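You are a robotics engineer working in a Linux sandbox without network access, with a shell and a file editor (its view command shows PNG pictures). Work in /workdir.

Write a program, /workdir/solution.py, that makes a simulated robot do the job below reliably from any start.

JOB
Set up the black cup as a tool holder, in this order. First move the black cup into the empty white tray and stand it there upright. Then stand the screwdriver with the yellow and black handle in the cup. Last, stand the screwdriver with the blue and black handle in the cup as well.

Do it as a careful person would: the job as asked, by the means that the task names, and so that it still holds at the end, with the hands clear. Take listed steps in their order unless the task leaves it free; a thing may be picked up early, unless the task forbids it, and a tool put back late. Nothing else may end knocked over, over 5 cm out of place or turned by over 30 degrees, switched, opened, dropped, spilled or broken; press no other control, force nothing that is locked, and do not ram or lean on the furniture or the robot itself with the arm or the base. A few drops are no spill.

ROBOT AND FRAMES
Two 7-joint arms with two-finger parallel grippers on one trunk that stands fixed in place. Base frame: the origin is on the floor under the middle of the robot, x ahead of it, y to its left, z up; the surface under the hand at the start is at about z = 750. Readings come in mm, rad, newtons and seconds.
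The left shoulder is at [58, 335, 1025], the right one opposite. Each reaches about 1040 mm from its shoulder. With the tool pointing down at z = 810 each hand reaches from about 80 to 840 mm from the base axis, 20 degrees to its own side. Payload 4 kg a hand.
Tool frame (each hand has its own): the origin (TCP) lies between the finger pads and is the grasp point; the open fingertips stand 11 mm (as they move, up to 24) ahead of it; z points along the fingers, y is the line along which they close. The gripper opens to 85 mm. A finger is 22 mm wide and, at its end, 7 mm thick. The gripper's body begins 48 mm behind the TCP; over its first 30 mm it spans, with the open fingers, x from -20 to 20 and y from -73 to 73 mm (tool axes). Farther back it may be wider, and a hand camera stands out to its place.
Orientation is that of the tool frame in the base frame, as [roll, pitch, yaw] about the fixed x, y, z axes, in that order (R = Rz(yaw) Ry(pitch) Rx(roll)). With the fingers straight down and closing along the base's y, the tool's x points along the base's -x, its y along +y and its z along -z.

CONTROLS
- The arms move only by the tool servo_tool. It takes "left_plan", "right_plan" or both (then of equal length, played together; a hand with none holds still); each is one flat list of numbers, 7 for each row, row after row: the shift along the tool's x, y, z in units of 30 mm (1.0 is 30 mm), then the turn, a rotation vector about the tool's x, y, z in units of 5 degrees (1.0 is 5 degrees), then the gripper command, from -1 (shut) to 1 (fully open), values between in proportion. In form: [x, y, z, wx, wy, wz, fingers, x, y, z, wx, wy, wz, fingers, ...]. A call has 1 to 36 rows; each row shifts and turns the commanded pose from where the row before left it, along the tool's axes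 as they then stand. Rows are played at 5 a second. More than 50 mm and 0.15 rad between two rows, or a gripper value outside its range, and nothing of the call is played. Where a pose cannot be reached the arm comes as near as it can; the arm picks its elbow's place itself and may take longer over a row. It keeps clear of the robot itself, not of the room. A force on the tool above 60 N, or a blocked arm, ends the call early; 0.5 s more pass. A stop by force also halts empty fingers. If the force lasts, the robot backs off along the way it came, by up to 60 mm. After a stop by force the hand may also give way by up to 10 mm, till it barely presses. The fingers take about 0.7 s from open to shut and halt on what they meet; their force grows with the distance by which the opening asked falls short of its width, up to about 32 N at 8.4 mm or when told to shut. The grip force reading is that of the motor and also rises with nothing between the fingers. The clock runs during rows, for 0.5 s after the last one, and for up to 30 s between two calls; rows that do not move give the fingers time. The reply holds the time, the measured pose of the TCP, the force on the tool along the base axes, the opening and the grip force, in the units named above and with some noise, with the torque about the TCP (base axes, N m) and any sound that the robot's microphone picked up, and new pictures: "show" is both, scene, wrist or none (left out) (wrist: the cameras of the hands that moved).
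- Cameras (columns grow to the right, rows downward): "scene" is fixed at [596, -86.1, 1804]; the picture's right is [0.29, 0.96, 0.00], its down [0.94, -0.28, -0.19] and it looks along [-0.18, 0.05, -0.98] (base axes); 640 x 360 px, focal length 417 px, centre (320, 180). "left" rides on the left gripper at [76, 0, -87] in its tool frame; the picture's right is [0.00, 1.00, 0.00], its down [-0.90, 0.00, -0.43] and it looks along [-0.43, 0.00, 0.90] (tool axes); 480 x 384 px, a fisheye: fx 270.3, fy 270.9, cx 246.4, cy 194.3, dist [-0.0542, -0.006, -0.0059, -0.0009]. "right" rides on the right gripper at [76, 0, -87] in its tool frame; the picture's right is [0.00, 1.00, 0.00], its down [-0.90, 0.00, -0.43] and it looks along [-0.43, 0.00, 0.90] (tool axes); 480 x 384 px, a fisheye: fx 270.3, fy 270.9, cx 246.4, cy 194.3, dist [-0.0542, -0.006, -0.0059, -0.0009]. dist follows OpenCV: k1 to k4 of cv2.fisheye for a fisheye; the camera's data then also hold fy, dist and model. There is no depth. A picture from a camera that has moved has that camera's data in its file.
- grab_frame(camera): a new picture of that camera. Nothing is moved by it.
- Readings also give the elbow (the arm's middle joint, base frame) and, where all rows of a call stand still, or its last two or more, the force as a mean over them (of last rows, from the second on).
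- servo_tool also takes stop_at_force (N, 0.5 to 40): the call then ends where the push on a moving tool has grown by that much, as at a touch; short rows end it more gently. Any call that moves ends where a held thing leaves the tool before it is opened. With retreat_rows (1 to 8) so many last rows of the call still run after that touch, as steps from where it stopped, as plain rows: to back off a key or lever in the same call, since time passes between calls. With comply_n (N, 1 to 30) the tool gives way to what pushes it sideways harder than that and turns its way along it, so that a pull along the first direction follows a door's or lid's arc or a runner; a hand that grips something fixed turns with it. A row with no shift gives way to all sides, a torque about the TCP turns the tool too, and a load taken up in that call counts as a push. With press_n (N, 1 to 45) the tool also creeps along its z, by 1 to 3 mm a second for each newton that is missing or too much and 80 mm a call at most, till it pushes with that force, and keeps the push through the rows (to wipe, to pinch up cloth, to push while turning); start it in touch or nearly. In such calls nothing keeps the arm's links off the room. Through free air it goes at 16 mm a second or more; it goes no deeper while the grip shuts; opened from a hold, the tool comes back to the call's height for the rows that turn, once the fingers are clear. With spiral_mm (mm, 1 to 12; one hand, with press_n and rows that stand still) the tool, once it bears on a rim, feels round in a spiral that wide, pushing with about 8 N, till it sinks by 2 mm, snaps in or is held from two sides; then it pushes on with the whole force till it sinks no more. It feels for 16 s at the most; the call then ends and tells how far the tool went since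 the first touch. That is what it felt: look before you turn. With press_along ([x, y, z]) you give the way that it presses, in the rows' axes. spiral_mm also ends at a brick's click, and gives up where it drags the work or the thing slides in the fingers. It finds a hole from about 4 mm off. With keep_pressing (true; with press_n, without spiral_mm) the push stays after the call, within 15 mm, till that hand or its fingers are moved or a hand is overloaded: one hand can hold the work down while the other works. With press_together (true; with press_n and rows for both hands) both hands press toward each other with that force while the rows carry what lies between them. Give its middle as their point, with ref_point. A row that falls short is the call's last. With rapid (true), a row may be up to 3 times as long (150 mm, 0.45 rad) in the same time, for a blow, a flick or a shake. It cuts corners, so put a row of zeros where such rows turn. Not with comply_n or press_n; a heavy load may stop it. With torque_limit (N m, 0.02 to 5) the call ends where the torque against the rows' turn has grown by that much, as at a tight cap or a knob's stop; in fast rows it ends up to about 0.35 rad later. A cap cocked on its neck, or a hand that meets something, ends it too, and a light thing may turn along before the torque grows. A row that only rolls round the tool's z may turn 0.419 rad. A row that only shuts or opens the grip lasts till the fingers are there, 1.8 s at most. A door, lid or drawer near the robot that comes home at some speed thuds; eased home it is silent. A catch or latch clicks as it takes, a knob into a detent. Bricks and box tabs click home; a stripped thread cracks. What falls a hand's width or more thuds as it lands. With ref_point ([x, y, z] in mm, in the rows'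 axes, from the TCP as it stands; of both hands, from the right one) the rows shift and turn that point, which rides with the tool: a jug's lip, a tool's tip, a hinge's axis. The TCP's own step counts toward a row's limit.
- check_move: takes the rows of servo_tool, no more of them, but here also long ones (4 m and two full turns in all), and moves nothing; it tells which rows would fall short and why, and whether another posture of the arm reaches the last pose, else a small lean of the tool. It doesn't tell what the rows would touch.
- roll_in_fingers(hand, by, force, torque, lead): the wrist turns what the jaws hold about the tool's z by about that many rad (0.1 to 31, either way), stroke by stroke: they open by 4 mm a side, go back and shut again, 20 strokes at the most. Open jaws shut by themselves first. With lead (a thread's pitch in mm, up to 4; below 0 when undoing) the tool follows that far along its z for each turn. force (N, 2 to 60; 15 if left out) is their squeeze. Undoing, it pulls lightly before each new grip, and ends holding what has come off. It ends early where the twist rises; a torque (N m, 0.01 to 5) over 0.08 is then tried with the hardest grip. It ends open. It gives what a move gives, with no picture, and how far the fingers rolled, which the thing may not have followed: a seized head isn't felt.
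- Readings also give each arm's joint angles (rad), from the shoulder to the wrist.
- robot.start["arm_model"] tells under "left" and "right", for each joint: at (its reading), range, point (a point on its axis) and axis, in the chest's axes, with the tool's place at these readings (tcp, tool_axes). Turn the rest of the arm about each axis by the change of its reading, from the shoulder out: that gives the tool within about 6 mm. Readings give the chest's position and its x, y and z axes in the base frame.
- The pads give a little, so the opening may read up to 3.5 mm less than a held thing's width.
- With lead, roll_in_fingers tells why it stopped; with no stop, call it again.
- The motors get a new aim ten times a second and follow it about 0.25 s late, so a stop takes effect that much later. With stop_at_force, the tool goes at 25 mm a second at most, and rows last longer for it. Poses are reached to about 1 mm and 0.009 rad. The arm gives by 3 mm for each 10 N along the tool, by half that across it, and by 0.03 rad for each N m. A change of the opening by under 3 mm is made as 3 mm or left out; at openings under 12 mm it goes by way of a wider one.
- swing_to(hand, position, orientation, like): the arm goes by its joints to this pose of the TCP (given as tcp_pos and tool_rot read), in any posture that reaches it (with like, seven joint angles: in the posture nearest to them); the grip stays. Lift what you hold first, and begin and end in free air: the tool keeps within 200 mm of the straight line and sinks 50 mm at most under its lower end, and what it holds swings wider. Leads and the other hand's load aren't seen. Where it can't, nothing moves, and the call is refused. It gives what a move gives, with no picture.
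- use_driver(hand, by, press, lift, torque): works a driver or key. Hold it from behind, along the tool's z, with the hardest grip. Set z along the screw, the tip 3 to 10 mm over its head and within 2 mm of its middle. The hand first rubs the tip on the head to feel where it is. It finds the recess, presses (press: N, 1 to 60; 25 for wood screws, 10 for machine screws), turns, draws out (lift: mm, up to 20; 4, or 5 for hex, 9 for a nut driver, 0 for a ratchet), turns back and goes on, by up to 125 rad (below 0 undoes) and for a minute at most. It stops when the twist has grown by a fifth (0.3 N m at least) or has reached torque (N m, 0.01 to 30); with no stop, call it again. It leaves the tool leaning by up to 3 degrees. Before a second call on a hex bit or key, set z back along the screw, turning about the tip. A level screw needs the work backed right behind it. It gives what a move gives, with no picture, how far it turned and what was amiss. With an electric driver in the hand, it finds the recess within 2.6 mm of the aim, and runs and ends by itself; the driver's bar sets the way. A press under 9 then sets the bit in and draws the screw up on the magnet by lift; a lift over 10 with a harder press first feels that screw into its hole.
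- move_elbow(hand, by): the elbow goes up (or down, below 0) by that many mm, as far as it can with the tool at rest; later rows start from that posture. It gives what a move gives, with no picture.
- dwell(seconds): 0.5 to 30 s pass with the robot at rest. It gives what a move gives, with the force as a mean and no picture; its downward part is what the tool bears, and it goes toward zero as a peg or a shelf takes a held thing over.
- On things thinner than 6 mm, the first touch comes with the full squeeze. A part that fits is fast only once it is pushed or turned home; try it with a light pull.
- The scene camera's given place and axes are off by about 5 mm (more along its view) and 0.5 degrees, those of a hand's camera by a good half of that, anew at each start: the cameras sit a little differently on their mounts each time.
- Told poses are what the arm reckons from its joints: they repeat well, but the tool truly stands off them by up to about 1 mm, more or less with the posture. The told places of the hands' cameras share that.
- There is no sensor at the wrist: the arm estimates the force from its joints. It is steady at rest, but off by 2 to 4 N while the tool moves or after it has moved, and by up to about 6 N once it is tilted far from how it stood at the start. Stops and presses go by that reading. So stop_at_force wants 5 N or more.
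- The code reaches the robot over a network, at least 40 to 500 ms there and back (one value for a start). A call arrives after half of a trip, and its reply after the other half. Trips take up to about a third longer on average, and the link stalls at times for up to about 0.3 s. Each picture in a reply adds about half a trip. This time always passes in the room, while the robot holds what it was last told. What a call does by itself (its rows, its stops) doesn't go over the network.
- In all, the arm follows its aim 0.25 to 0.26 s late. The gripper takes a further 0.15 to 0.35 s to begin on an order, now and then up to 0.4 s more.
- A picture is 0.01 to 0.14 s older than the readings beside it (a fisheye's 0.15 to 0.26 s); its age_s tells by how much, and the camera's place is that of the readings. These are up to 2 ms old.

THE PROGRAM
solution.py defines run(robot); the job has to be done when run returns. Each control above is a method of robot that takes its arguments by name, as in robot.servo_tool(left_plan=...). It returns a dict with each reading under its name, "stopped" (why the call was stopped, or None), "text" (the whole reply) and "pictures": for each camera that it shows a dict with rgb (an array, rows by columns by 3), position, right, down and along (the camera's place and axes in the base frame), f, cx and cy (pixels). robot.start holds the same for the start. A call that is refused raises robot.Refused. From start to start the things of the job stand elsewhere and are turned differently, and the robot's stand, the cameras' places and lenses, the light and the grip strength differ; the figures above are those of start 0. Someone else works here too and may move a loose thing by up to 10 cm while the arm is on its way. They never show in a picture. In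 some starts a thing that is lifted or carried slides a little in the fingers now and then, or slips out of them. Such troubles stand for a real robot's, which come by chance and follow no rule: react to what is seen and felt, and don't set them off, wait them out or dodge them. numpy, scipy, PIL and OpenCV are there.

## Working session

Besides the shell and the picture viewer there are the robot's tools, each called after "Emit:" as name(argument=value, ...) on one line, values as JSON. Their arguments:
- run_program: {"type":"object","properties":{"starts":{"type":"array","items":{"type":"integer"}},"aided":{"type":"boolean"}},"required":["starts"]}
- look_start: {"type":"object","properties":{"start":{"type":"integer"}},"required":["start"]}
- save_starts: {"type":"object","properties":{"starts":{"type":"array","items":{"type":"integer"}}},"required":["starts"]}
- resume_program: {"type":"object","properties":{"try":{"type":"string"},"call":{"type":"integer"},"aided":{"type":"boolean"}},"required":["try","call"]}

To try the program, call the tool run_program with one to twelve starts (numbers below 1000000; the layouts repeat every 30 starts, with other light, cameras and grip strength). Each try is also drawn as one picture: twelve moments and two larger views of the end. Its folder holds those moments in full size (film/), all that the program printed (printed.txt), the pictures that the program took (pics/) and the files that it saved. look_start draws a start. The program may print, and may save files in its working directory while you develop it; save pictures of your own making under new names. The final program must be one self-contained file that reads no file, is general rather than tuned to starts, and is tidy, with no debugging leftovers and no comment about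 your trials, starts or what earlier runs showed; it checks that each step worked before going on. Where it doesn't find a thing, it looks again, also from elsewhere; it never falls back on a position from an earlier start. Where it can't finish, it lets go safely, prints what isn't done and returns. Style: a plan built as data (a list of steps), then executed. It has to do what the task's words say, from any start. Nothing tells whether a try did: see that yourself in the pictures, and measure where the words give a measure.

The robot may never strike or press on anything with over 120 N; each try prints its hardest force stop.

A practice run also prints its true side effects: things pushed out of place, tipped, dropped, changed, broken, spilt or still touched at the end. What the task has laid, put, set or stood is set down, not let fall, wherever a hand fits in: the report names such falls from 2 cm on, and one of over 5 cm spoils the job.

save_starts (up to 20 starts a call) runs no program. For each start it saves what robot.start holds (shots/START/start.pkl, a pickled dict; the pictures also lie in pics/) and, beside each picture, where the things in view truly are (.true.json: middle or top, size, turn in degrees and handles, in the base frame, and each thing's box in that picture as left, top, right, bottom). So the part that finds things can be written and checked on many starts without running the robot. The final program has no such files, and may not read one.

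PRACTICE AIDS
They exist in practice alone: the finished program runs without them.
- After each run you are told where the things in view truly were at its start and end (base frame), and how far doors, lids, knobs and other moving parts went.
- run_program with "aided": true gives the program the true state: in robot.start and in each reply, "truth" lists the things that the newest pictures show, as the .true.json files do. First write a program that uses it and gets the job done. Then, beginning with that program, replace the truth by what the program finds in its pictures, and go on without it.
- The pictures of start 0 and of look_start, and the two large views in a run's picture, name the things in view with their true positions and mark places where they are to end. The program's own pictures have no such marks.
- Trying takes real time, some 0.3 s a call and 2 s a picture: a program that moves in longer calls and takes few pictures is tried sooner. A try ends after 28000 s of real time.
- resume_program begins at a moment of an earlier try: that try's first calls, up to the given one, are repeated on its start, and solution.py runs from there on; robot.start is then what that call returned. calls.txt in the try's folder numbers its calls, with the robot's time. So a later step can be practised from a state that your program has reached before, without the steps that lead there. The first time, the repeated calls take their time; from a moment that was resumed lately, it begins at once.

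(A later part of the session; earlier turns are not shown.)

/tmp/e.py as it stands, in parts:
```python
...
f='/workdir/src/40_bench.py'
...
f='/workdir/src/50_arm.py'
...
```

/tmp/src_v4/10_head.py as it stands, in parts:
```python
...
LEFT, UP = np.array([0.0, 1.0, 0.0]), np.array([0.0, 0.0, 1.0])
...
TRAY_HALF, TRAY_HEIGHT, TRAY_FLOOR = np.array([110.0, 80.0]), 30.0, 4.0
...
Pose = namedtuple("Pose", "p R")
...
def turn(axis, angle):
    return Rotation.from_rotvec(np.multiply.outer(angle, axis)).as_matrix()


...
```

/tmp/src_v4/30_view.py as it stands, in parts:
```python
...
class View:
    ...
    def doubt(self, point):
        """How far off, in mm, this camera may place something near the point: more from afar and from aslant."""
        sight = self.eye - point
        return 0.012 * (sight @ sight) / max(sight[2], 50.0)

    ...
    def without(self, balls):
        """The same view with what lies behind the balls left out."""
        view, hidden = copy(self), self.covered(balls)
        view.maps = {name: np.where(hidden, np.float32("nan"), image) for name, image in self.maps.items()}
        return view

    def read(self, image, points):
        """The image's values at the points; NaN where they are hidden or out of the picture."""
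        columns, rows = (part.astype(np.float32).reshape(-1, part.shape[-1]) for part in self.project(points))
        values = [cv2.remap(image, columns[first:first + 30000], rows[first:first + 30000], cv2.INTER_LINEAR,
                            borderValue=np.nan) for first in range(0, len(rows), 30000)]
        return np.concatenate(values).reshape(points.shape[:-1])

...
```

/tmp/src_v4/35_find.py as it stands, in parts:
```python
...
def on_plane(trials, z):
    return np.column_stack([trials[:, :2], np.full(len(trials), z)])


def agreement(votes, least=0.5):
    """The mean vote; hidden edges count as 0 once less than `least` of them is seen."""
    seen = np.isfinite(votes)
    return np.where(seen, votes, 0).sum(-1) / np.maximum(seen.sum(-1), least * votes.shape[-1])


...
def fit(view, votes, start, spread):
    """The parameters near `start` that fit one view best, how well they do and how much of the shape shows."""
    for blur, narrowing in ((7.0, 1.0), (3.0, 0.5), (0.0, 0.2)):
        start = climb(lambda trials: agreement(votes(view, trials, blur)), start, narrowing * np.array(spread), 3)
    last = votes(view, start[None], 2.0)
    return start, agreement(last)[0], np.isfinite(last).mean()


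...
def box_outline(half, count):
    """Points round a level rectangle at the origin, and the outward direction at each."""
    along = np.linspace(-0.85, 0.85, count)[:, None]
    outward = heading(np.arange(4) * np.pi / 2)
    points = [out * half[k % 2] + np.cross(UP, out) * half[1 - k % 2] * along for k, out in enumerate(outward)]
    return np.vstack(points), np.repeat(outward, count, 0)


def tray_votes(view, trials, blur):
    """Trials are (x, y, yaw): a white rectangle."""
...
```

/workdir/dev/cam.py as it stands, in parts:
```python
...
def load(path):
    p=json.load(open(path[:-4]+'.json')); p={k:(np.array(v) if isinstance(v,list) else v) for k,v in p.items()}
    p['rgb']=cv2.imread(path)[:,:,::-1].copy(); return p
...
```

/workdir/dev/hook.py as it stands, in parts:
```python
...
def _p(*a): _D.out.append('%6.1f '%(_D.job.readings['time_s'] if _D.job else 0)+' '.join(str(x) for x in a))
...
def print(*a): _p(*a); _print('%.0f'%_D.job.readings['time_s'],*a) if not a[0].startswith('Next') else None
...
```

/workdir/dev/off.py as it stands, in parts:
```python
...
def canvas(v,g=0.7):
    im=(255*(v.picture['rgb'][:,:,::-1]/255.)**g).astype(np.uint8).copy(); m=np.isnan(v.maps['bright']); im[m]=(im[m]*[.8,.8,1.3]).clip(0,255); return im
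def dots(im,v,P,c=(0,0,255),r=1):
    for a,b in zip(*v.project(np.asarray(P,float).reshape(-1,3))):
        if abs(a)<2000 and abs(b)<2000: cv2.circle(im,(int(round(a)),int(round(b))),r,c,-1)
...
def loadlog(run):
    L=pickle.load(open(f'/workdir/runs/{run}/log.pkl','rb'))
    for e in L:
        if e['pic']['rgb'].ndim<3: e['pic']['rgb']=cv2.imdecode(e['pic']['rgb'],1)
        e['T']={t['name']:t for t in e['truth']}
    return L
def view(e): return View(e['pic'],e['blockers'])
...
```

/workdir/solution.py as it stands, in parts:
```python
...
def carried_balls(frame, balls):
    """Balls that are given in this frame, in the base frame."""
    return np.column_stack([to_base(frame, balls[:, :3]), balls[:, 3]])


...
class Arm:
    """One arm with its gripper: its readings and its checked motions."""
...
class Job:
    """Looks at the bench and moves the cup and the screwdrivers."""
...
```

Emit:
run_program(starts=[25524,26545,27566,28587,29608,30629,31650,32671,33692,34713,35734,36755], aided=false)

```text
start 25524: the program ran to its end; ended at 336 s after 117 calls; force stops 0; side effects: none; picture: runs/039_start25524/film.png
truly, at the start (base frame, mm): cup middle [984.0, 84.0, 813.0], turned -134.0 degrees; parts tray middle [559.0, 156.0, 765.0], turned -59.0 degrees; cross screwdriver middle [494.0, 353.0, 765.0], turned -7.0 degrees; flat screwdriver middle [581.0, -265.0, 765.0], turned -156.0 degrees
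truly, at the end (base frame, mm): cup middle [558.0, 160.0, 817.0], turned -167.0 degrees; parts tray middle [559.0, 156.0, 765.0], turned -59.0 degrees; cross screwdriver middle [599.0, 154.0, 859.0], turned 161.0 degrees; flat screwdriver middle [548.0, 203.0, 864.0], turned -86.0 degrees
truly, parts that move: inspect button slides from 0 (shut) to 3 (open) mm: -0 at the start, -0 to -0 on the way, -0 at the end; read code button slides from 0 (shut) to 3 (open) mm: -0 at the start, -0 to -0 on the way, -0 at the end; tester hood turns from 0 (shut) to 92 (open) degrees: -0 at the start, -0 to -0 on the way, -0 at the end; tool drawer slides from 0 (shut) to 380 (open) mm: 0 at the start, 0 to 0 on the way, 0 at the end; calibrate button slides from 0 (shut) to 3 (open) mm: -0 at the start, -0 to -0 on the way, -0 at the end; blue bar lamp switch turns from -35 (shut) to 35 (open) degrees: 35 at the start, 35 to 35 on the way, 35 at the end; stock cupboard door turns from 0 (shut) to 110 (open) degrees: 0 at the start, 0 to 0 on the way, 0 at the end; test button slides from 0 (shut) to 3 (open) mm: -0 at the start, -0 to -0 on the way, -0 at the end
Next: stand the black cup in the white tray.
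Next: stand the yellow and black screwdriver in the cup.
Next: stand the blue and black screwdriver in the cup.
The job is done.

start 26545: the program ran to its end; ended at 680 s after 230 calls; force stops 0; side effects: none; picture: runs/039_start26545/film.png
truly, at the start (base frame, mm): cup middle [830.0, -9.0, 813.0], turned 85.0 degrees; parts tray middle [527.0, -64.0, 765.0], turned 78.0 degrees; cross screwdriver middle [598.0, 359.0, 765.0], turned -88.0 degrees; flat screwdriver middle [565.0, -401.0, 765.0], turned 172.0 degrees
truly, at the end (base frame, mm): cup middle [525.0, -70.0, 817.0], turned 103.0 degrees; parts tray middle [527.0, -64.0, 765.0], turned 78.0 degrees; cross screwdriver middle [565.0, -74.0, 858.0], turned -179.0 degrees; flat screwdriver middle [507.0, -71.0, 847.0], turned -30.0 degrees
truly, parts that move: inspect button slides from 0 (shut) to 3 (open) mm: -0 at the start, -0 to -0 on the way, -0 at the end; tester hood turns from 0 (shut) to 92 (open) degrees: -0 at the start, -0 to -0 on the way, -0 at the end; test button slides from 0 (shut) to 3 (open) mm: -0 at the start, -0 to -0 on the way, -0 at the end; tool drawer slides from 0 (shut) to 380 (open) mm: 0 at the start, 0 to 0 on the way, 0 at the end; read code button slides from 0 (shut) to 3 (open) mm: -0 at the start, -0 to -0 on the way, -0 at the end; calibrate button slides from 0 (shut) to 3 (open) mm: -0 at the start, -0 to -0 on the way, -0 at the end; blue bar lamp switch turns from -35 (shut) to 35 (open) degrees: 35 at the start, 35 to 35 on the way, 35 at the end; ring light dial turns from -100 (shut) to 100 (open) degrees: 100 at the start, 100 to 100 on the way, 100 at the end
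Next: stand the black cup in the white tray.
Next: stand the yellow and black screwdriver in the cup.
Next: stand the blue and black screwdriver in the cup.
Trouble: the right hand did not arrive (stopped in row 7 (right hand): the held thing left the tool; the commanded pose is now the measured one).
Next: stand the blue and black screwdriver in the cup.
Trouble: the right arm was stopped (stopped (right hand): the held thing left the tool; the commanded pose is now the measured one).
Next: stand the blue and black screwdriver in the cup.
Trouble: the blue screwdriver has moved.
Next: stand the blue and black screwdriver in the cup.
Trouble: the blue screwdriver has moved.
Next: stand the blue and black screwdriver in the cup.
Trouble: the blue screwdriver needs another grasp.
Next: stand the blue and black screwdriver in the cup.
The job is done.

start 27566: the program ran to its end; ended at 347 s after 119 calls; force stops 0; side effects: none; picture: runs/039_start27566/film.png
truly, at the start (base frame, mm): cup middle [840.0, -42.0, 813.0], turned 113.0 degrees; parts tray middle [486.0, -176.0, 765.0], turned -2.0 degrees; cross screwdriver middle [503.0, 94.0, 765.0], turned 166.0 degrees; flat screwdriver middle [484.0, -461.0, 765.0], turned -124.0 degrees; read code button middle [722.0, 555.0, 808.0], slid to -0.0 (shut 0.0, open 3.0); calibrate button middle [722.0, 620.0, 808.0], slid to -0.0 (shut 0.0, open 3.0); blue bar lamp switch middle [722.0, 685.0, 814.0], turned to 35.0 degrees (shut -35.0, open 35.0); inspect button middle [722.0, 490.0, 808.0], slid to -0.0 (shut 0.0, open 3.0); ring light dial middle [722.0, 750.0, 814.0], turned to 100.0 degrees (shut -100.0, open 100.0); power board middle [871.0, 603.0, 977.0], turned -89.0 degrees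; plug-in relay middle [889.0, 594.0, 967.0], turned -89.0 degrees
truly, at the end (base frame, mm): cup middle [475.0, -152.0, 817.0], turned 125.0 degrees; parts tray middle [486.0, -176.0, 765.0], turned -3.0 degrees; cross screwdriver middle [498.0, -189.0, 860.0], turned 133.0 degrees; flat screwdriver middle [442.0, -125.0, 865.0], turned -54.0 degrees
truly, parts that move: read code button slides from 0 (shut) to 3 (open) mm: -0 at the start, -0 to -0 on the way, -0 at the end; calibrate button slides from 0 (shut) to 3 (open) mm: -0 at the start, -0 to -0 on the way, -0 at the end; blue bar lamp switch turns from -35 (shut) to 35 (open) degrees: 35 at the start, 35 to 35 on the way, 35 at the end; inspect button slides from 0 (shut) to 3 (open) mm: -0 at the start, -0 to -0 on the way, -0 at the end; ring light dial turns from -100 (shut) to 100 (open) degrees: 100 at the start, 100 to 100 on the way, 100 at the end; tester hood turns from 0 (shut) to 92 (open) degrees: -0 at the start, -0 to -0 on the way, -0 at the end; test button slides from 0 (shut) to 3 (open) mm: -0 at the start, -0 to -0 on the way, -0 at the end; back belt switch turns from -50 (shut) to 50 (open) degrees: 0 at the start, 0 to 0 on the way, 0 at the end
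Next: stand the black cup in the white tray.
Next: stand the yellow and black screwdriver in the cup.
Next: stand the blue and black screwdriver in the cup.
The job is done.

start 28587: the program ran to its end; ended at 418 s after 130 calls; force stops 0; side effects: none; picture: runs/039_start28587/film.png
truly, at the start (base frame, mm): cup middle [824.0, -15.0, 813.0], turned -176.0 degrees; parts tray middle [552.0, -47.0, 765.0], turned -5.0 degrees; cross screwdriver middle [457.0, 229.0, 765.0], turned 121.0 degrees; flat screwdriver middle [532.0, -410.0, 765.0], turned -100.0 degrees; power board middle [729.0, 132.0, 781.0], turned -90.0 degrees; power board middle [729.0, 205.0, 781.0], turned -92.0 degrees
truly, at the end (base frame, mm): cup middle [554.0, -49.0, 817.0], turned -146.0 degrees; parts tray middle [552.0, -47.0, 765.0], turned -5.0 degrees; cross screwdriver middle [591.0, -72.0, 860.0], turned 139.0 degrees; flat screwdriver middle [557.0, -8.0, 864.0], turned -92.0 degrees
truly, parts that move: inspect button slides from 0 (shut) to 3 (open) mm: -0 at the start, -0 to -0 on the way, -0 at the end; read code button slides from 0 (shut) to 3 (open) mm: -0 at the start, -0 to -0 on the way, -0 at the end; tester hood turns from 0 (shut) to 92 (open) degrees: -0 at the start, -0 to -0 on the way, -0 at the end; test button slides from 0 (shut) to 3 (open) mm: -0 at the start, -0 to -0 on the way, -0 at the end; tool drawer slides from 0 (shut) to 380 (open) mm: 0 at the start, 0 to 0 on the way, 0 at the end; calibrate button slides from 0 (shut) to 3 (open) mm: -0 at the start, -0 to -0 on the way, -0 at the end
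Next: stand the black cup in the white tray.
Trouble: the cup is not where it was.
Next: stand the black cup in the white tray.
Next: stand the yellow and black screwdriver in the cup.
Next: stand the blue and black screwdriver in the cup.
The job is done.

start 29608: the program ran to its end; ended at 359 s after 115 calls; force stops 0; side effects: none; picture: runs/039_start29608/film.png
truly, at the start (base frame, mm): cup middle [766.0, -86.0, 813.0], turned -29.0 degrees; parts tray middle [509.0, 79.0, 765.0], turned 175.0 degrees; cross screwdriver middle [537.0, 400.0, 765.0], turned -113.0 degrees; flat screwdriver middle [455.0, -268.0, 765.0], turned 106.0 degrees
truly, at the end (base frame, mm): cup middle [507.0, 81.0, 817.0], turned -27.0 degrees; parts tray middle [509.0, 79.0, 765.0], turned 175.0 degrees; cross screwdriver middle [542.0, 105.0, 860.0], turned -156.0 degrees; flat screwdriver middle [502.0, 38.0, 864.0], turned 95.0 degrees
truly, parts that move: tester hood turns from 0 (shut) to 92 (open) degrees: -0 at the start, -0 to -0 on the way, -0 at the end; test button slides from 0 (shut) to 3 (open) mm: -0 at the start, -0 to -0 on the way, -0 at the end; tool drawer slides from 0 (shut) to 380 (open) mm: 0 at the start, 0 to 0 on the way, 0 at the end; inspect button slides from 0 (shut) to 3 (open) mm: -0 at the start, -0 to -0 on the way, -0 at the end; read code button slides from 0 (shut) to 3 (open) mm: -0 at the start, -0 to -0 on the way, -0 at the end; calibrate button slides from 0 (shut) to 3 (open) mm: -0 at the start, -0 to -0 on the way, -0 at the end; blue bar lamp switch turns from -35 (shut) to 35 (open) degrees: 35 at the start, 35 to 35 on the way, 35 at the end; ring light dial turns from -100 (shut) to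 100 (open) degrees: 100 at the start, 100 to 100 on the way, 100 at the end
Next: stand the black cup in the white tray.
Next: stand the yellow and black screwdriver in the cup.
Next: stand the blue and black screwdriver in the cup.
The job is done.

start 30629: the program ran to its end; ended at 1067 s after 298 calls; force stops 0; side effects: none; picture: runs/039_start30629/film.png
truly, at the start (base frame, mm): cup middle [820.0, -89.0, 813.0], turned 22.0 degrees; parts tray middle [438.0, 35.0, 765.0], turned -22.0 degrees; cross screwdriver middle [500.0, 469.0, 765.0], turned -160.0 degrees; flat screwdriver middle [543.0, -283.0, 765.0], turned 128.0 degrees; tester hood middle [673.0, -215.0, 837.0], turned to -0.0 degrees (shut 0.0, open 92.0); test button middle [655.0, -360.0, 794.0], slid to -0.0 (shut 0.0, open 3.0)
truly, at the end (base frame, mm): cup middle [431.0, 21.0, 817.0], turned 33.0 degrees; parts tray middle [438.0, 35.0, 765.0], turned -22.0 degrees; cross screwdriver middle [411.0, -19.0, 860.0], turned 62.0 degrees; flat screwdriver middle [470.0, 44.0, 864.0], turned -116.0 degrees; tester hood middle [673.0, -215.0, 837.0], turned to -0.0 degrees (shut 0.0, open 92.0)
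truly, parts that move: tester hood turns from 0 (shut) to 92 (open) degrees: -0 at the start, -0 to -0 on the way, -0 at the end; test button slides from 0 (shut) to 3 (open) mm: -0 at the start, -0 to -0 on the way, -0 at the end; tool drawer slides from 0 (shut) to 380 (open) mm: 0 at the start, 0 to 0 on the way, 0 at the end; inspect button slides from 0 (shut) to 3 (open) mm: -0 at the start, -0 to -0 on the way, -0 at the end; read code button slides from 0 (shut) to 3 (open) mm: -0 at the start, -0 to -0 on the way, -0 at the end; calibrate button slides from 0 (shut) to 3 (open) mm: -0 at the start, -0 to -0 on the way, -0 at the end; blue bar lamp switch turns from -35 (shut) to 35 (open) degrees: 35 at the start, 35 to 35 on the way, 35 at the end; ring light dial turns from -100 (shut) to 100 (open) degrees: 100 at the start, 100 to 100 on the way, 100 at the end
Next: stand the black cup in the white tray.
Next: stand the yellow and black screwdriver in the cup.
Trouble: the left arm was stopped (stopped (left hand): the held thing left the tool; the commanded pose is now the measured one).
Next: stand the yellow and black screwdriver in the cup.
Trouble: the left hand did not arrive (stopped in row 8 (left hand): the held thing left the tool; the commanded pose is now the measured one).
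Next: stand the yellow and black screwdriver in the cup.
Trouble: the left hand did not arrive (stopped in row 6 (left hand): the held thing left the tool; the commanded pose is now the measured one).
Next: stand the yellow and black screwdriver in the cup.
Next: stand the blue and black screwdriver in the cup.
Trouble: the blue screwdriver has moved.
Next: stand the blue and black screwdriver in the cup.
Trouble: the blue screwdriver is not where it was.
Next: stand the blue and black screwdriver in the cup.
Trouble: the left hand did not arrive (stopped in row 6 (left hand): the held thing left the tool; the commanded pose is now the measured one).
Next: stand the blue and black screwdriver in the cup.
Trouble: the blue screwdriver is not where it was.
Next: stand the blue and black screwdriver in the cup.
Trouble: the blue screwdriver has moved.
Next: stand the blue and black screwdriver in the cup.
Trouble: the blue screwdriver needs another grasp.
Trouble: the left hand lost what it held.
Next: stand the blue and black screwdriver in the cup.
Trouble: the left arm has no clear way.
Trouble: the left arm has no clear way.
Trouble: the left arm has no clear way.
Trouble: the left arm has no clear way.
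Trouble: the left arm has no clear way.
Trouble: the left arm has no clear way.
Not done: stand the blue and black screwdriver in the cup.

start 31650: the program ran to its end; ended at 370 s after 116 calls; force stops 0; side effects: none; picture: runs/039_start31650/film.png
truly, at the start (base frame, mm): cup middle [669.0, -11.0, 813.0], turned -175.0 degrees; parts tray middle [435.0, 6.0, 765.0], turned 73.0 degrees; cross screwdriver middle [506.0, 297.0, 765.0], turned -37.0 degrees; flat screwdriver middle [491.0, -217.0, 765.0], turned 7.0 degrees; tester hood middle [673.0, -265.0, 837.0], turned to -0.0 degrees (shut 0.0, open 92.0)
truly, at the end (base frame, mm): cup middle [433.0, 10.0, 817.0], turned -159.0 degrees; parts tray middle [435.0, 6.0, 765.0], turned 73.0 degrees; cross screwdriver middle [424.0, -31.0, 859.0], turned 79.0 degrees; flat screwdriver middle [389.0, 17.0, 865.0], turned 14.0 degrees
truly, parts that move: tester hood turns from 0 (shut) to 92 (open) degrees: -0 at the start, -0 to -0 on the way, -0 at the end; test button slides from 0 (shut) to 3 (open) mm: -0 at the start, -0 to -0 on the way, -0 at the end; tool drawer slides from 0 (shut) to 380 (open) mm: 0 at the start, 0 to 0 on the way, 0 at the end; inspect button slides from 0 (shut) to 3 (open) mm: -0 at the start, -0 to -0 on the way, -0 at the end; read code button slides from 0 (shut) to 3 (open) mm: -0 at the start, -0 to -0 on the way, -0 at the end; calibrate button slides from 0 (shut) to 3 (open) mm: -0 at the start, -0 to -0 on the way, -0 at the end; blue bar lamp switch turns from -35 (shut) to 35 (open) degrees: 35 at the start, 35 to 35 on the way, 35 at the end; ring light dial turns from -100 (shut) to 100 (open) degrees: 100 at the start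, 100 to 100 on the way, 100 at the end
Next: stand the black cup in the white tray.
Next: stand the yellow and black screwdriver in the cup.
Next: stand the blue and black screwdriver in the cup.
The job is done.

start 32671: the program ran to its end; ended at 343 s after 117 calls; force stops 0; side effects: none; picture: runs/039_start32671/film.png
truly, at the start (base frame, mm): cup middle [991.0, -98.0, 813.0], turned 165.0 degrees; parts tray middle [489.0, 140.0, 765.0], turned -10.0 degrees; cross screwdriver middle [622.0, 240.0, 765.0], turned -90.0 degrees; flat screwdriver middle [482.0, -211.0, 765.0], turned 60.0 degrees
truly, at the end (base frame, mm): cup middle [488.0, 148.0, 817.0], turned -150.0 degrees; parts tray middle [489.0, 140.0, 765.0], turned -10.0 degrees; cross screwdriver middle [518.0, 179.0, 860.0], turned -130.0 degrees; flat screwdriver middle [494.0, 136.0, 846.0], turned 111.0 degrees
truly, parts that move: tester hood turns from 0 (shut) to 92 (open) degrees: -0 at the start, -0 to -0 on the way, -0 at the end; test button slides from 0 (shut) to 3 (open) mm: -0 at the start, -0 to -0 on the way, -0 at the end; back belt switch turns from -50 (shut) to 50 (open) degrees: 0 at the start, 0 to 0 on the way, 0 at the end; inspect button slides from 0 (shut) to 3 (open) mm: -0 at the start, -0 to -0 on the way, -0 at the end; tool drawer slides from 0 (shut) to 380 (open) mm: 0 at the start, 0 to 0 on the way, 0 at the end; read code button slides from 0 (shut) to 3 (open) mm: -0 at the start, -0 to -0 on the way, -0 at the end; calibrate button slides from 0 (shut) to 3 (open) mm: -0 at the start, -0 to -0 on the way, -0 at the end; blue bar lamp switch turns from -35 (shut) to 35 (open) degrees: 35 at the start, 35 to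 35 on the way, 35 at the end
Next: stand the black cup in the white tray.
Next: stand the yellow and black screwdriver in the cup.
Next: stand the blue and black screwdriver in the cup.
The job is done.

start 33692: the program ran to its end; ended at 327 s after 117 calls; force stops 0; side effects: none; picture: runs/039_start33692/film.png
truly, at the start (base frame, mm): cup middle [769.0, -21.0, 813.0], turned -39.0 degrees; parts tray middle [411.0, 0.0, 765.0], turned -90.0 degrees; cross screwdriver middle [429.0, 316.0, 765.0], turned 122.0 degrees; flat screwdriver middle [439.0, -196.0, 765.0], turned -40.0 degrees; power board middle [626.0, 182.0, 781.0], turned -90.0 degrees; power board middle [626.0, 255.0, 781.0], turned -92.0 degrees; plug-in relay middle [644.0, 245.0, 771.0], turned -92.0 degrees
truly, at the end (base frame, mm): cup middle [411.0, -1.0, 817.0], turned -24.0 degrees; parts tray middle [411.0, 0.0, 765.0], turned -90.0 degrees; cross screwdriver middle [401.0, 35.0, 857.0], turned -66.0 degrees; flat screwdriver middle [454.0, -1.0, 865.0], turned -171.0 degrees
truly, parts that move: inspect button slides from 0 (shut) to 3 (open) mm: -0 at the start, -0 to -0 on the way, -0 at the end; tester hood turns from 0 (shut) to 92 (open) degrees: -0 at the start, -0 to -0 on the way, -0 at the end; test button slides from 0 (shut) to 3 (open) mm: -0 at the start, -0 to -0 on the way, -0 at the end; tool drawer slides from 0 (shut) to 380 (open) mm: 0 at the start, 0 to 0 on the way, 0 at the end; read code button slides from 0 (shut) to 3 (open) mm: -0 at the start, -0 to -0 on the way, -0 at the end; calibrate button slides from 0 (shut) to 3 (open) mm: -0 at the start, -0 to -0 on the way, -0 at the end; blue bar lamp switch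 turns from -35 (shut) to 35 (open) degrees: 35 at the start, 35 to 35 on the way, 35 at the end; stock cupboard door turns from 0 (shut) to 110 (open) degrees: 0 at the start, 0 to 0 on the way, 0 at the end
Next: stand the black cup in the white tray.
Next: stand the yellow and black screwdriver in the cup.
Next: stand the blue and black screwdriver in the cup.
The job is done.

start 34713: the program ran to its end; ended at 413 s after 135 calls; force stops 0; side effects: none; picture: runs/039_start34713/film.png
truly, at the start (base frame, mm): cup middle [941.0, -18.0, 813.0], turned 159.0 degrees; parts tray middle [523.0, -28.0, 765.0], turned -77.0 degrees; cross screwdriver middle [510.0, 310.0, 765.0], turned 124.0 degrees; flat screwdriver middle [581.0, -336.0, 765.0], turned 0.0 degrees; power board middle [729.0, 182.0, 781.0], turned -90.0 degrees; power board middle [729.0, 255.0, 781.0], turned -92.0 degrees
truly, at the end (base frame, mm): cup middle [522.0, -24.0, 817.0], turned -171.0 degrees; parts tray middle [523.0, -28.0, 765.0], turned -77.0 degrees; cross screwdriver middle [558.0, -46.0, 860.0], turned 137.0 degrees; flat screwdriver middle [539.0, 17.0, 865.0], turned -121.0 degrees
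truly, parts that move: tester hood turns from 0 (shut) to 92 (open) degrees: -0 at the start, -0 to -0 on the way, -0 at the end; test button slides from 0 (shut) to 3 (open) mm: -0 at the start, -0 to -0 on the way, -0 at the end; tool drawer slides from 0 (shut) to 380 (open) mm: 0 at the start, 0 to 0 on the way, 0 at the end; inspect button slides from 0 (shut) to 3 (open) mm: -0 at the start, -0 to -0 on the way, -0 at the end; read code button slides from 0 (shut) to 3 (open) mm: -0 at the start, -0 to -0 on the way, -0 at the end; calibrate button slides from 0 (shut) to 3 (open) mm: -0 at the start, -0 to -0 on the way, -0 at the end; blue bar lamp switch turns from -35 (shut) to 35 (open) degrees: 35 at the start, 35 to 35 on the way, 35 at the end
Next: stand the black cup in the white tray.
Next: stand the yellow and black screwdriver in the cup.
Trouble: the yellow screwdriver has moved.
Next: stand the yellow and black screwdriver in the cup.
Next: stand the blue and black screwdriver in the cup.
The job is done.

start 35734: the program ran to its end; ended at 762 s after 249 calls; force stops 0; side effects: none; picture: runs/039_start35734/film.png
truly, at the start (base frame, mm): cup middle [896.0, -132.0, 813.0], turned 39.0 degrees; parts tray middle [482.0, -144.0, 765.0], turned -148.0 degrees; cross screwdriver middle [434.0, 352.0, 765.0], turned -99.0 degrees; flat screwdriver middle [471.0, -368.0, 765.0], turned 24.0 degrees
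truly, at the end (base frame, mm): cup middle [479.0, -142.0, 817.0], turned 116.0 degrees; parts tray middle [482.0, -144.0, 765.0], turned -148.0 degrees; cross screwdriver middle [521.0, -144.0, 859.0], turned -175.0 degrees; flat screwdriver middle [440.0, -123.0, 864.0], turned -28.0 degrees
truly, parts that move: inspect button slides from 0 (shut) to 3 (open) mm: -0 at the start, -0 to -0 on the way, -0 at the end; tester hood turns from 0 (shut) to 92 (open) degrees: -0 at the start, -0 to -0 on the way, -0 at the end; test button slides from 0 (shut) to 3 (open) mm: -0 at the start, -0 to -0 on the way, -0 at the end; tool drawer slides from 0 (shut) to 380 (open) mm: 0 at the start, 0 to 0 on the way, 0 at the end; sliding clamp rail slides from 0 (shut) to 14 (open) mm: -0 at the start, -0 to -0 on the way, -0 at the end; read code button slides from 0 (shut) to 3 (open) mm: -0 at the start, -0 to -0 on the way, -0 at the end; calibrate button slides from 0 (shut) to 3 (open) mm: -0 at the start, -0 to -0 on the way, -0 at the end; blue bar lamp switch turns from -35 (shut) to 35 (open) degrees: 35 at the start, 35 to 35 on the way, 35 at the end
Next: stand the black cup in the white tray.
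Trouble: the cup did not come to stand in the tray.
Next: stand the black cup in the white tray.
Trouble: the right hand did not arrive (stopped in row 4 (right hand): the held thing left the tool; the commanded pose is now the measured one).
Next: stand the black cup in the white tray.
Next: stand the yellow and black screwdriver in the cup.
Trouble: the left hand did not arrive (stopped in row 5 (left hand): the held thing left the tool; the commanded pose is now the measured one).
Next: stand the yellow and black screwdriver in the cup.
Trouble: the left hand did not arrive (stopped in row 4 (left hand): the held thing left the tool; the commanded pose is now the measured one).
Next: stand the yellow and black screwdriver in the cup.
Next: stand the blue and black screwdriver in the cup.
The job is done.

start 36755: the program ran to its end; ended at 396 s after 135 calls; force stops 0; side effects: none; picture: runs/039_start36755/film.png
truly, at the start (base frame, mm): cup middle [737.0, -115.0, 813.0], turned 124.0 degrees; parts tray middle [492.0, -88.0, 765.0], turned -177.0 degrees; cross screwdriver middle [546.0, 330.0, 765.0], turned 82.0 degrees; flat screwdriver middle [554.0, -350.0, 765.0], turned -127.0 degrees; power board middle [716.0, 132.0, 781.0], turned -90.0 degrees; power board middle [716.0, 205.0, 781.0], turned -92.0 degrees
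truly, at the end (base frame, mm): cup middle [492.0, -82.0, 817.0], turned 126.0 degrees; parts tray middle [492.0, -88.0, 765.0], turned -176.0 degrees; cross screwdriver middle [530.0, -103.0, 860.0], turned 150.0 degrees; flat screwdriver middle [512.0, -46.0, 864.0], turned -123.0 degrees
truly, parts that move: inspect button slides from 0 (shut) to 3 (open) mm: -0 at the start, -0 to -0 on the way, -0 at the end; tester hood turns from 0 (shut) to 92 (open) degrees: -0 at the start, -0 to -0 on the way, -0 at the end; test button slides from 0 (shut) to 3 (open) mm: -0 at the start, -0 to -0 on the way, -0 at the end; tool drawer slides from 0 (shut) to 380 (open) mm: 0 at the start, 0 to 0 on the way, 0 at the end; read code button slides from 0 (shut) to 3 (open) mm: -0 at the start, -0 to -0 on the way, -0 at the end; calibrate button slides from 0 (shut) to 3 (open) mm: -0 at the start, -0 to -0 on the way, -0 at the end; blue bar lamp switch turns from -35 (shut) to 35 (open) degrees: 35 at the start, 35 to 35 on the way, 35 at the end; stock cupboard door turns from 0 (shut) to 110 (open) degrees: 0 at the start, 0 to 0 on the way, 0 at the end
Next: stand the black cup in the white tray.
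Next: stand the yellow and black screwdriver in the cup.
Next: stand the blue and black screwdriver in the cup.
Trouble: the blue screwdriver has moved.
Next: stand the blue and black screwdriver in the cup.
The job is done.
```

View /workdir/runs/039_start30629/film.png

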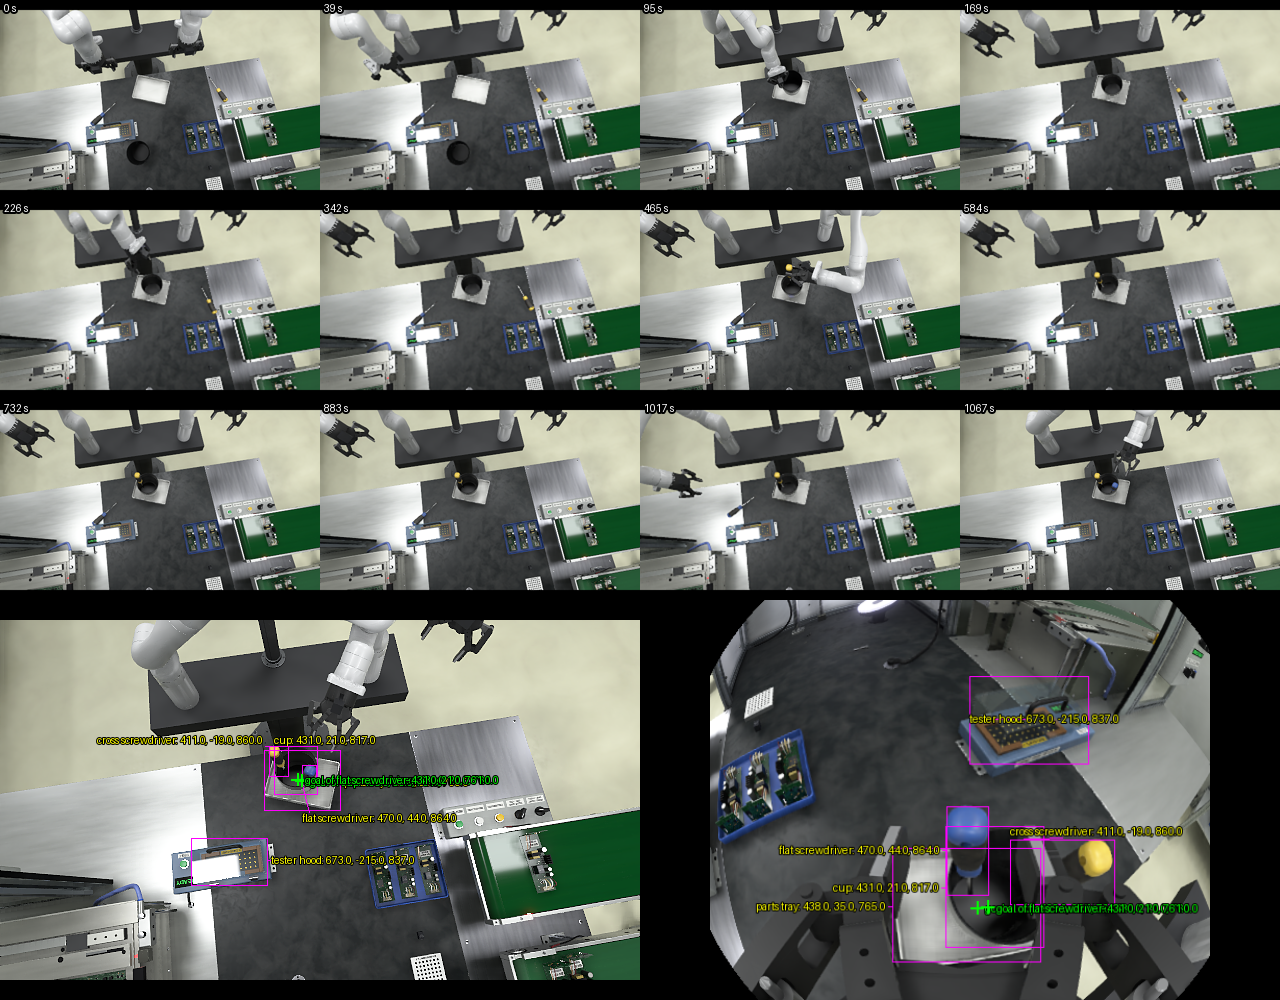

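```bash
cd /workdir; tail -48 runs/039_start30629/calls.txt | paste - - - - - - ; echo; sed -n 14,75p runs/039_start35734/calls.txt | paste - - - - - -; echo;  sed -n 10,42p runs/039_start27566/calls.txt | paste - - - - - -
```

```text
250 932.1 s swing_to	251 932.5 s grab_frame	252 934.4 s servo_tool	253 934.7 s grab_frame	254 938.3 s servo_tool	255 940.4 s servo_tool
256 942.8 s servo_tool	257 944.3 s servo_tool	258 945.9 s servo_tool	259 952.8 s swing_to	260 954.3 s servo_tool	261 956.6 s servo_tool
262 959.8 s swing_to	263 962.8 s swing_to	264 964.9 s servo_tool	265 966.0 s swing_to	266 966.4 s grab_frame	267 967.1 s grab_frame
268 967.7 s grab_frame	269 976.1 s swing_to	270 979.7 s swing_to	271 980.1 s grab_frame	272 983.9 s swing_to	273 987.4 s swing_to
274 1014.7 s servo_tool	275 1017.5 s swing_to	276 1020.2 s swing_to	277 1020.5 s grab_frame	278 1022.5 s servo_tool	279 1022.8 s grab_frame
280 1026.4 s servo_tool	281 1028.5 s servo_tool	282 1030.9 s servo_tool	283 1031.2 s grab_frame	284 1037.7 s swing_to	285 1040.3 s swing_to
286 1042.8 s swing_to	287 1043.1 s grab_frame	288 1043.8 s grab_frame	289 1044.4 s grab_frame	290 1046.2 s servo_tool	291 1049.9 s servo_tool
292 1050.2 s grab_frame	293 1050.9 s grab_frame	294 1059.4 s servo_tool	295 1062.1 s servo_tool	296 1064.0 s servo_tool	297 1066.5 s servo_tool

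14 50.2 s swing_to	15 67.7 s servo_tool	16 70.2 s swing_to	17 74.1 s swing_to	18 74.4 s grab_frame	19 76.1 s servo_tool
20 76.4 s grab_frame	21 79.6 s servo_tool	22 81.9 s servo_tool	23 83.9 s servo_tool	24 90.4 s servo_tool	25 90.7 s grab_frame
26 91.3 s grab_frame	27 91.9 s grab_frame	28 93.6 s servo_tool	29 97.7 s servo_tool	30 98.0 s grab_frame	31 98.6 s grab_frame
32 99.2 s grab_frame	33 102.0 s servo_tool	34 103.7 s servo_tool	35 104.0 s grab_frame	36 104.6 s grab_frame	37 105.2 s grab_frame
38 107.1 s servo_tool	39 111.0 s servo_tool	40 111.3 s grab_frame	41 112.0 s grab_frame	42 112.5 s grab_frame	43 115.2 s servo_tool
44 116.9 s servo_tool	45 117.2 s grab_frame	46 117.8 s grab_frame	47 118.4 s grab_frame	48 120.4 s servo_tool	49 124.2 s servo_tool
50 124.6 s grab_frame	51 125.2 s grab_frame	52 125.8 s grab_frame	53 128.3 s servo_tool	54 129.9 s servo_tool	55 130.3 s grab_frame
56 130.9 s grab_frame	57 131.4 s grab_frame	58 133.1 s servo_tool	59 136.9 s servo_tool	60 137.2 s grab_frame	61 137.8 s grab_frame
62 138.4 s grab_frame	63 140.8 s servo_tool	64 142.6 s servo_tool	65 148.6 s swing_to	66 153.8 s swing_to	67 158.9 s servo_tool
68 160.9 s servo_tool	69 163.4 s servo_tool	70 164.7 s swing_to	71 171.0 s swing_to	72 177.2 s swing_to	73 179.3 s servo_tool
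74 179.6 s grab_frame	75 180.2 s grab_frame				

10 32.2 s grab_frame	11 35.8 s swing_to	12 39.0 s swing_to	13 61.2 s servo_tool	14 64.3 s swing_to	15 67.5 s swing_to
16 67.9 s grab_frame	17 69.8 s servo_tool	18 70.1 s grab_frame	19 73.2 s servo_tool	20 75.6 s servo_tool	21 78.4 s servo_tool
22 84.5 s servo_tool	23 84.9 s grab_frame	24 85.5 s grab_frame	25 86.1 s grab_frame	26 88.6 s servo_tool	27 90.2 s servo_tool
28 90.7 s grab_frame	29 91.4 s grab_frame	30 92.0 s grab_frame	31 93.8 s servo_tool	32 99.0 s servo_tool	33 99.4 s grab_frame
34 100.0 s grab_frame	35 100.7 s grab_frame	36 103.5 s servo_tool	37 106.0 s servo_tool	38 107.4 s swing_to	39 113.6 s swing_to
40 115.8 s servo_tool	41 116.2 s grab_frame	42 116.9 s grab_frame			
```

```bash
cd /workdir && cat > /tmp/stop1.py <<'E'

def _stop(job): raise SystemExit
_ss=Job.stand_screwdriver
def _s(self,c): raise RuntimeError('enough')
Job.stand_screwdriver=_s
_fe=Arm.feel
def _f2(self,*g,**k):
    r=_fe(self,*g,**k)
    if self.load and self.load.name=='cup': _p('    feel: touched',r,'cup assumed',carried_balls(self.pose,self.load.balls)[:20,:3].mean(0)-[0,0,8],'torque',self.readings[self.name+'_ft_torque'])
    return r
Arm.feel=_f2
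E
cat src/[0-9]*.py dev/hook.py /tmp/stop1.py > solution.py; python3 -c "import solution"
```

```text
(no output)
```

Emit:
run_program(starts=[27566,35734], aided=true)

```text
start 27566: the program ran to its end; ended at 144 s after 48 calls; force stops 0; side effects: none; picture: runs/040_start27566/film.png
truly, at the start (base frame, mm): cup middle [840.0, -42.0, 813.0], turned 113.0 degrees; parts tray middle [486.0, -176.0, 765.0], turned -2.0 degrees; cross screwdriver middle [503.0, 94.0, 765.0], turned 166.0 degrees; flat screwdriver middle [484.0, -461.0, 765.0], turned -124.0 degrees; read code button middle [722.0, 555.0, 808.0], slid to -0.0 (shut 0.0, open 3.0); calibrate button middle [722.0, 620.0, 808.0], slid to -0.0 (shut 0.0, open 3.0); blue bar lamp switch middle [722.0, 685.0, 814.0], turned to 35.0 degrees (shut -35.0, open 35.0); inspect button middle [722.0, 490.0, 808.0], slid to -0.0 (shut 0.0, open 3.0); ring light dial middle [722.0, 750.0, 814.0], turned to 100.0 degrees (shut -100.0, open 100.0); power board middle [871.0, 603.0, 977.0], turned -89.0 degrees; plug-in relay middle [889.0, 594.0, 967.0], turned -89.0 degrees
truly, at the end (base frame, mm): cup middle [477.0, -154.0, 817.0], turned 122.0 degrees; parts tray middle [486.0, -176.0, 765.0], turned -3.0 degrees; cross screwdriver middle [503.0, 94.0, 765.0], turned 166.0 degrees; flat screwdriver middle [484.0, -461.0, 765.0], turned -124.0 degrees
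truly, parts that move: read code button slides from 0 (shut) to 3 (open) mm: -0 at the start, -0 to -0 on the way, -0 at the end; calibrate button slides from 0 (shut) to 3 (open) mm: -0 at the start, -0 to -0 on the way, -0 at the end; blue bar lamp switch turns from -35 (shut) to 35 (open) degrees: 35 at the start, 35 to 35 on the way, 35 at the end; inspect button slides from 0 (shut) to 3 (open) mm: -0 at the start, -0 to -0 on the way, -0 at the end; ring light dial turns from -100 (shut) to 100 (open) degrees: 100 at the start, 100 to 100 on the way, 100 at the end; tester hood turns from 0 (shut) to 92 (open) degrees: -0 at the start, -0 to -0 on the way, -0 at the end; test button slides from 0 (shut) to 3 (open) mm: -0 at the start, -0 to -0 on the way, -0 at the end; back belt switch turns from -50 (shut) to 50 (open) degrees: 0 at the start, 0 to 0 on the way, 0 at the end
e "solution.py", line 1542, in run
    try: _truth(robot.start); _run(_R(robot))
                              ~~~~^^^^^^^^^^^
  File "solution.py", line 1466, in run
    to_do[0].do(job)
    ~~~~~~~~~~~^^^^^
  File "solution.py", line 1449, in <lambda>
    lambda bench: bench.stands_in_cup("yellow"), lambda job: job.stand_screwdriver("yellow")),
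                                                             ~~~~~~~~~~~~~~~~~~~~~^^^^^^^^^^
  File "solution.py", line 1551, in _s
    def _s(self,c): raise RuntimeError('enough')
                    ^^^^^^^^^^^^^^^^^^^^^^^^^^^^
RuntimeError: enough

start 35734: the program ran to its end; ended at 291 s after 87 calls; force stops 0; side effects: none; picture: runs/040_start35734/film.png
truly, at the start (base frame, mm): cup middle [896.0, -132.0, 813.0], turned 39.0 degrees; parts tray middle [482.0, -144.0, 765.0], turned -148.0 degrees; cross screwdriver middle [434.0, 352.0, 765.0], turned -99.0 degrees; flat screwdriver middle [471.0, -368.0, 765.0], turned 24.0 degrees
truly, at the end (base frame, mm): cup middle [478.0, -144.0, 817.0], turned 53.0 degrees; parts tray middle [482.0, -144.0, 765.0], turned -148.0 degrees; cross screwdriver middle [434.0, 352.0, 765.0], turned -99.0 degrees; flat screwdriver middle [471.0, -368.0, 765.0], turned 24.0 degrees
truly, parts that move: inspect button slides from 0 (shut) to 3 (open) mm: -0 at the start, -0 to -0 on the way, -0 at the end; tester hood turns from 0 (shut) to 92 (open) degrees: -0 at the start, -0 to -0 on the way, -0 at the end; test button slides from 0 (shut) to 3 (open) mm: -0 at the start, -0 to -0 on the way, -0 at the end; tool drawer slides from 0 (shut) to 380 (open) mm: 0 at the start, 0 to 0 on the way, 0 at the end
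86 Trouble: the cup is not where it was.
158 Trouble: the right hand did not arrive (stopped in row 6 (right hand): the held thing left the tool; the commanded pose is now the measured one).
e "solution.py", line 1542, in run
    try: _truth(robot.start); _run(_R(robot))
                              ~~~~^^^^^^^^^^^
  File "solution.py", line 1466, in run
    to_do[0].do(job)
    ~~~~~~~~~~~^^^^^
  File "solution.py", line 1449, in <lambda>
    lambda bench: bench.stands_in_cup("yellow"), lambda job: job.stand_screwdriver("yellow")),
                                                             ~~~~~~~~~~~~~~~~~~~~~^^^^^^^^^^
  File "solution.py", line 1551, in _s
    def _s(self,c): raise RuntimeError('enough')
                    ^^^^^^^^^^^^^^^^^^^^^^^^^^^^
RuntimeError: enough
```

```bash
cd /workdir && sed -n 12,40p runs/040_start27566/log.txt | cut -c1-230; python3 - <<'E'
from PIL import Image
import os
for run,lo,hi in (('039_start35734',25,33),):
    d=f'/workdir/runs/{run}/pics/'; fs=[f for f in sorted(os.listdir(d)) if f.endswith('png')]; print(fs[:24])
E
```

```text
  40.0    find_lying blue [ 543.6 -376.4  766.8] v0.74 err [-0.2 -4.1  1.8] 3° [pic 3, 8.8s]
  40.0 Next: stand the black cup in the white tray.
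  40.0    choose_cup_grasp right [270.  25.] c0.8 [pic 3, 4.3s]
  74.3    find_cup [844.1 -44.3 750. ] err [ 4.1 -2.3] v0.81 [pic 4, 0.3s]
  76.5    find_cup [845.3 -41.9 750. ] err [5.3 0.1] v0.81 [pic 5, 0.2s]
  76.5   #19 servo_tool right [ 841.4 -103.7  871. ] gap 44.0 F [-0.8, 0.6, 0.9]  
  79.9    TRUTH cup [846.0, -42.0, 813.0] yaw 108.0 tilt 0
  91.3    find_tray [ 475.8 -154.5  750. ] err [-10.2  21.5] cup [488.0, -179.0, 912.0] tilt 0 [pic 8, 0.9s]
  97.6    find_tray [ 471.3 -138.5  750. ] err [-14.7  37.5] cup [477.0, -155.0, 873.0] tilt 0 [pic 11, 0.8s]
 101.4   #32 servo_tool right [ 488.8 -215.2  874.8] gap 5.3 F [-0.3, 0.5, 0.3] stopped in row 21 (right hand): the force on the tool changed by as mu 
 106.5     feel: touched True cup assumed [ 476.8 -153.1  754.2] torque [-0.22, -0.15, -0.15]
 106.5    find_tray [ 471.1 -140.1  750. ] err [-14.9  35.9] cup [478.0, -154.0, 817.0] tilt 0 [pic 14, 0.6s]
 106.5    let_go right [ 488.8 -215.2  874.8] cup
 106.5    TRUTH cup [477.0, -154.0, 817.0] yaw 122.0 tilt 0
 123.3    find_cup [ 474.3 -158.3  750. ] err [-2.7 -4.3] v0.76 [pic 17, 1.7s]
 123.3    find_tray [ 477.  -180.3  750. ] err [-9.  -4.3] [pic 17, 2.5s]
 143.4    find_cup [ 476.7 -158.2  750. ] err [-0.3 -4.2] v0.81 [pic 18, 1.8s]
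 143.4    find_tray [ 477.1 -180.   750. ] err [-8.9 -4. ] [pic 18, 2.9s]
 143.4    find_standing yellow None [pic 18, 0.2s]
 143.4    find_standing blue None [pic 18, 0.2s]
 143.4    find_lying yellow [598.9  68.  766.8] v0.79 err [-3.1 -1.3  1.8] 2° [pic 18, 5.8s]
 143.4    find_lying blue [ 544.5 -376.5  766.8] v0.79 err [ 0.6 -4.2  1.8] 3° [pic 18, 5.8s]
 143.4 Next: stand the yellow and black screwdriver in the cup.
Traceback (most recent call last):
  File "solution.py", line 1542, in run
    try: _truth(robot.start); _run(_R(robot))
                              ~~~~^^^^^^^^^^^
  File "solution.py", line 1466, in run
    to_do[0].do(job)
['000_left.png', '000_right.png', '000_scene.png', '011_scene.png', '012_left.png', '013_right.png', '017_left.png', '026_right.png', '028_right.png', '035_scene.png', '036_left.png', '037_right.png', '041_scene.png', '042_left.png', '043_right.png', '047_scene.png', '048_left.png', '049_right.png', '053_scene.png', '054_left.png', '055_right.png', '058_scene.png', '059_left.png', '060_right.png']
```

```bash
cd /workdir && cat > /tmp/t1.py <<'E'
exec(open('/workdir/dev/off.py').read())
from PIL import Image
L=loadlog('040_start27566'); ims=[]
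for k in (6,7,8,9,10,11):
    e=L[k]; v=view(e); ld=e['load']['right']; rd=e['rd']; pose=Pose(np.array(rd['right_tcp_pos']),Rotation.from_euler('xyz',rd['right_tool_rot']).as_matrix())
    v=v.without(carried_balls(pose,ld[1])); im=canvas(v)
    t=e['T']['parts tray']; tr=np.array([[*t['centre'][:2],np.radians(t['yaw']+90)]])
    o,_=box_outline(TRAY_HALF,10); vv=tray_votes(v,tr,2.0)[0]
    P=on_plane(tr,780)[0]+o@turn(UP,tr[0,2]).T
    for p,x in zip(P,vv): dots(im,v,p,(255,0,0) if np.isnan(x) else (0,255,0) if x>.5 else (0,0,255),2)
    f=fit(v,tray_votes,tr[0],(10,10,.08)); print(k,e['cam'],'at truth',agreement(vv),np.isfinite(vv).mean(),'fit',f[0]-tr[0],f[1:], v.doubt(P[0]))
    W=np.zeros((384,640,3),np.uint8); W[:im.shape[0],:im.shape[1]]=im; ims.append(W)
cv2.imwrite('/tmp/m.png',np.vstack([np.hstack(ims[:3]),np.hstack(ims[3:])]))
d='/workdir/runs/039_start35734/pics/'
ims=[]
for f in ('035_scene','036_left','037_right','041_scene','042_left','043_right'):
    im=cv2.imread(d+f+'.png'); W=np.zeros((384,640,3),np.uint8); W[:im.shape[0],:im.shape[1]]=(255*(im/255.)**.7); ims.append(W)
cv2.imwrite('/tmp/m2.png',np.vstack([np.hstack(ims[:3]),np.hstack(ims[3:])]))
E
python3 /tmp/t1.py
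```

```text
6 scene at truth 0.7365219409649189 0.65 fit [-2.5  0.4 -0. ] (np.float64(0.81908812889686), np.float64(0.65)) 15.26653206666536
7 left at truth 0.17397323731453188 0.775 fit [-14.6  13.2  -0. ] (np.float64(0.8313930395877722), np.float64(0.825)) 16.307589480907556
8 right at truth -0.025289469957351686 0.2 fit [ 5.7 10.1 -0. ] (np.float64(0.33600821495056155), np.float64(0.2)) 4.7163784282395085
9 scene at truth 0.7065475904024564 0.65 fit [-0.3 -2.   0. ] (np.float64(0.7187335402877243), np.float64(0.675)) 15.26653206666536
10 left at truth 0.10494053805315937 0.675 fit [-17.4  34.7  -0.1] (np.float64(0.8859326498849052), np.float64(0.7)) 16.311758166231122
11 right at truth -0.3860830068588257 0.325 fit [ 7.2 12.9 -0. ] (np.float64(0.5440608024597168), np.float64(0.3)) 4.119117669662741
```

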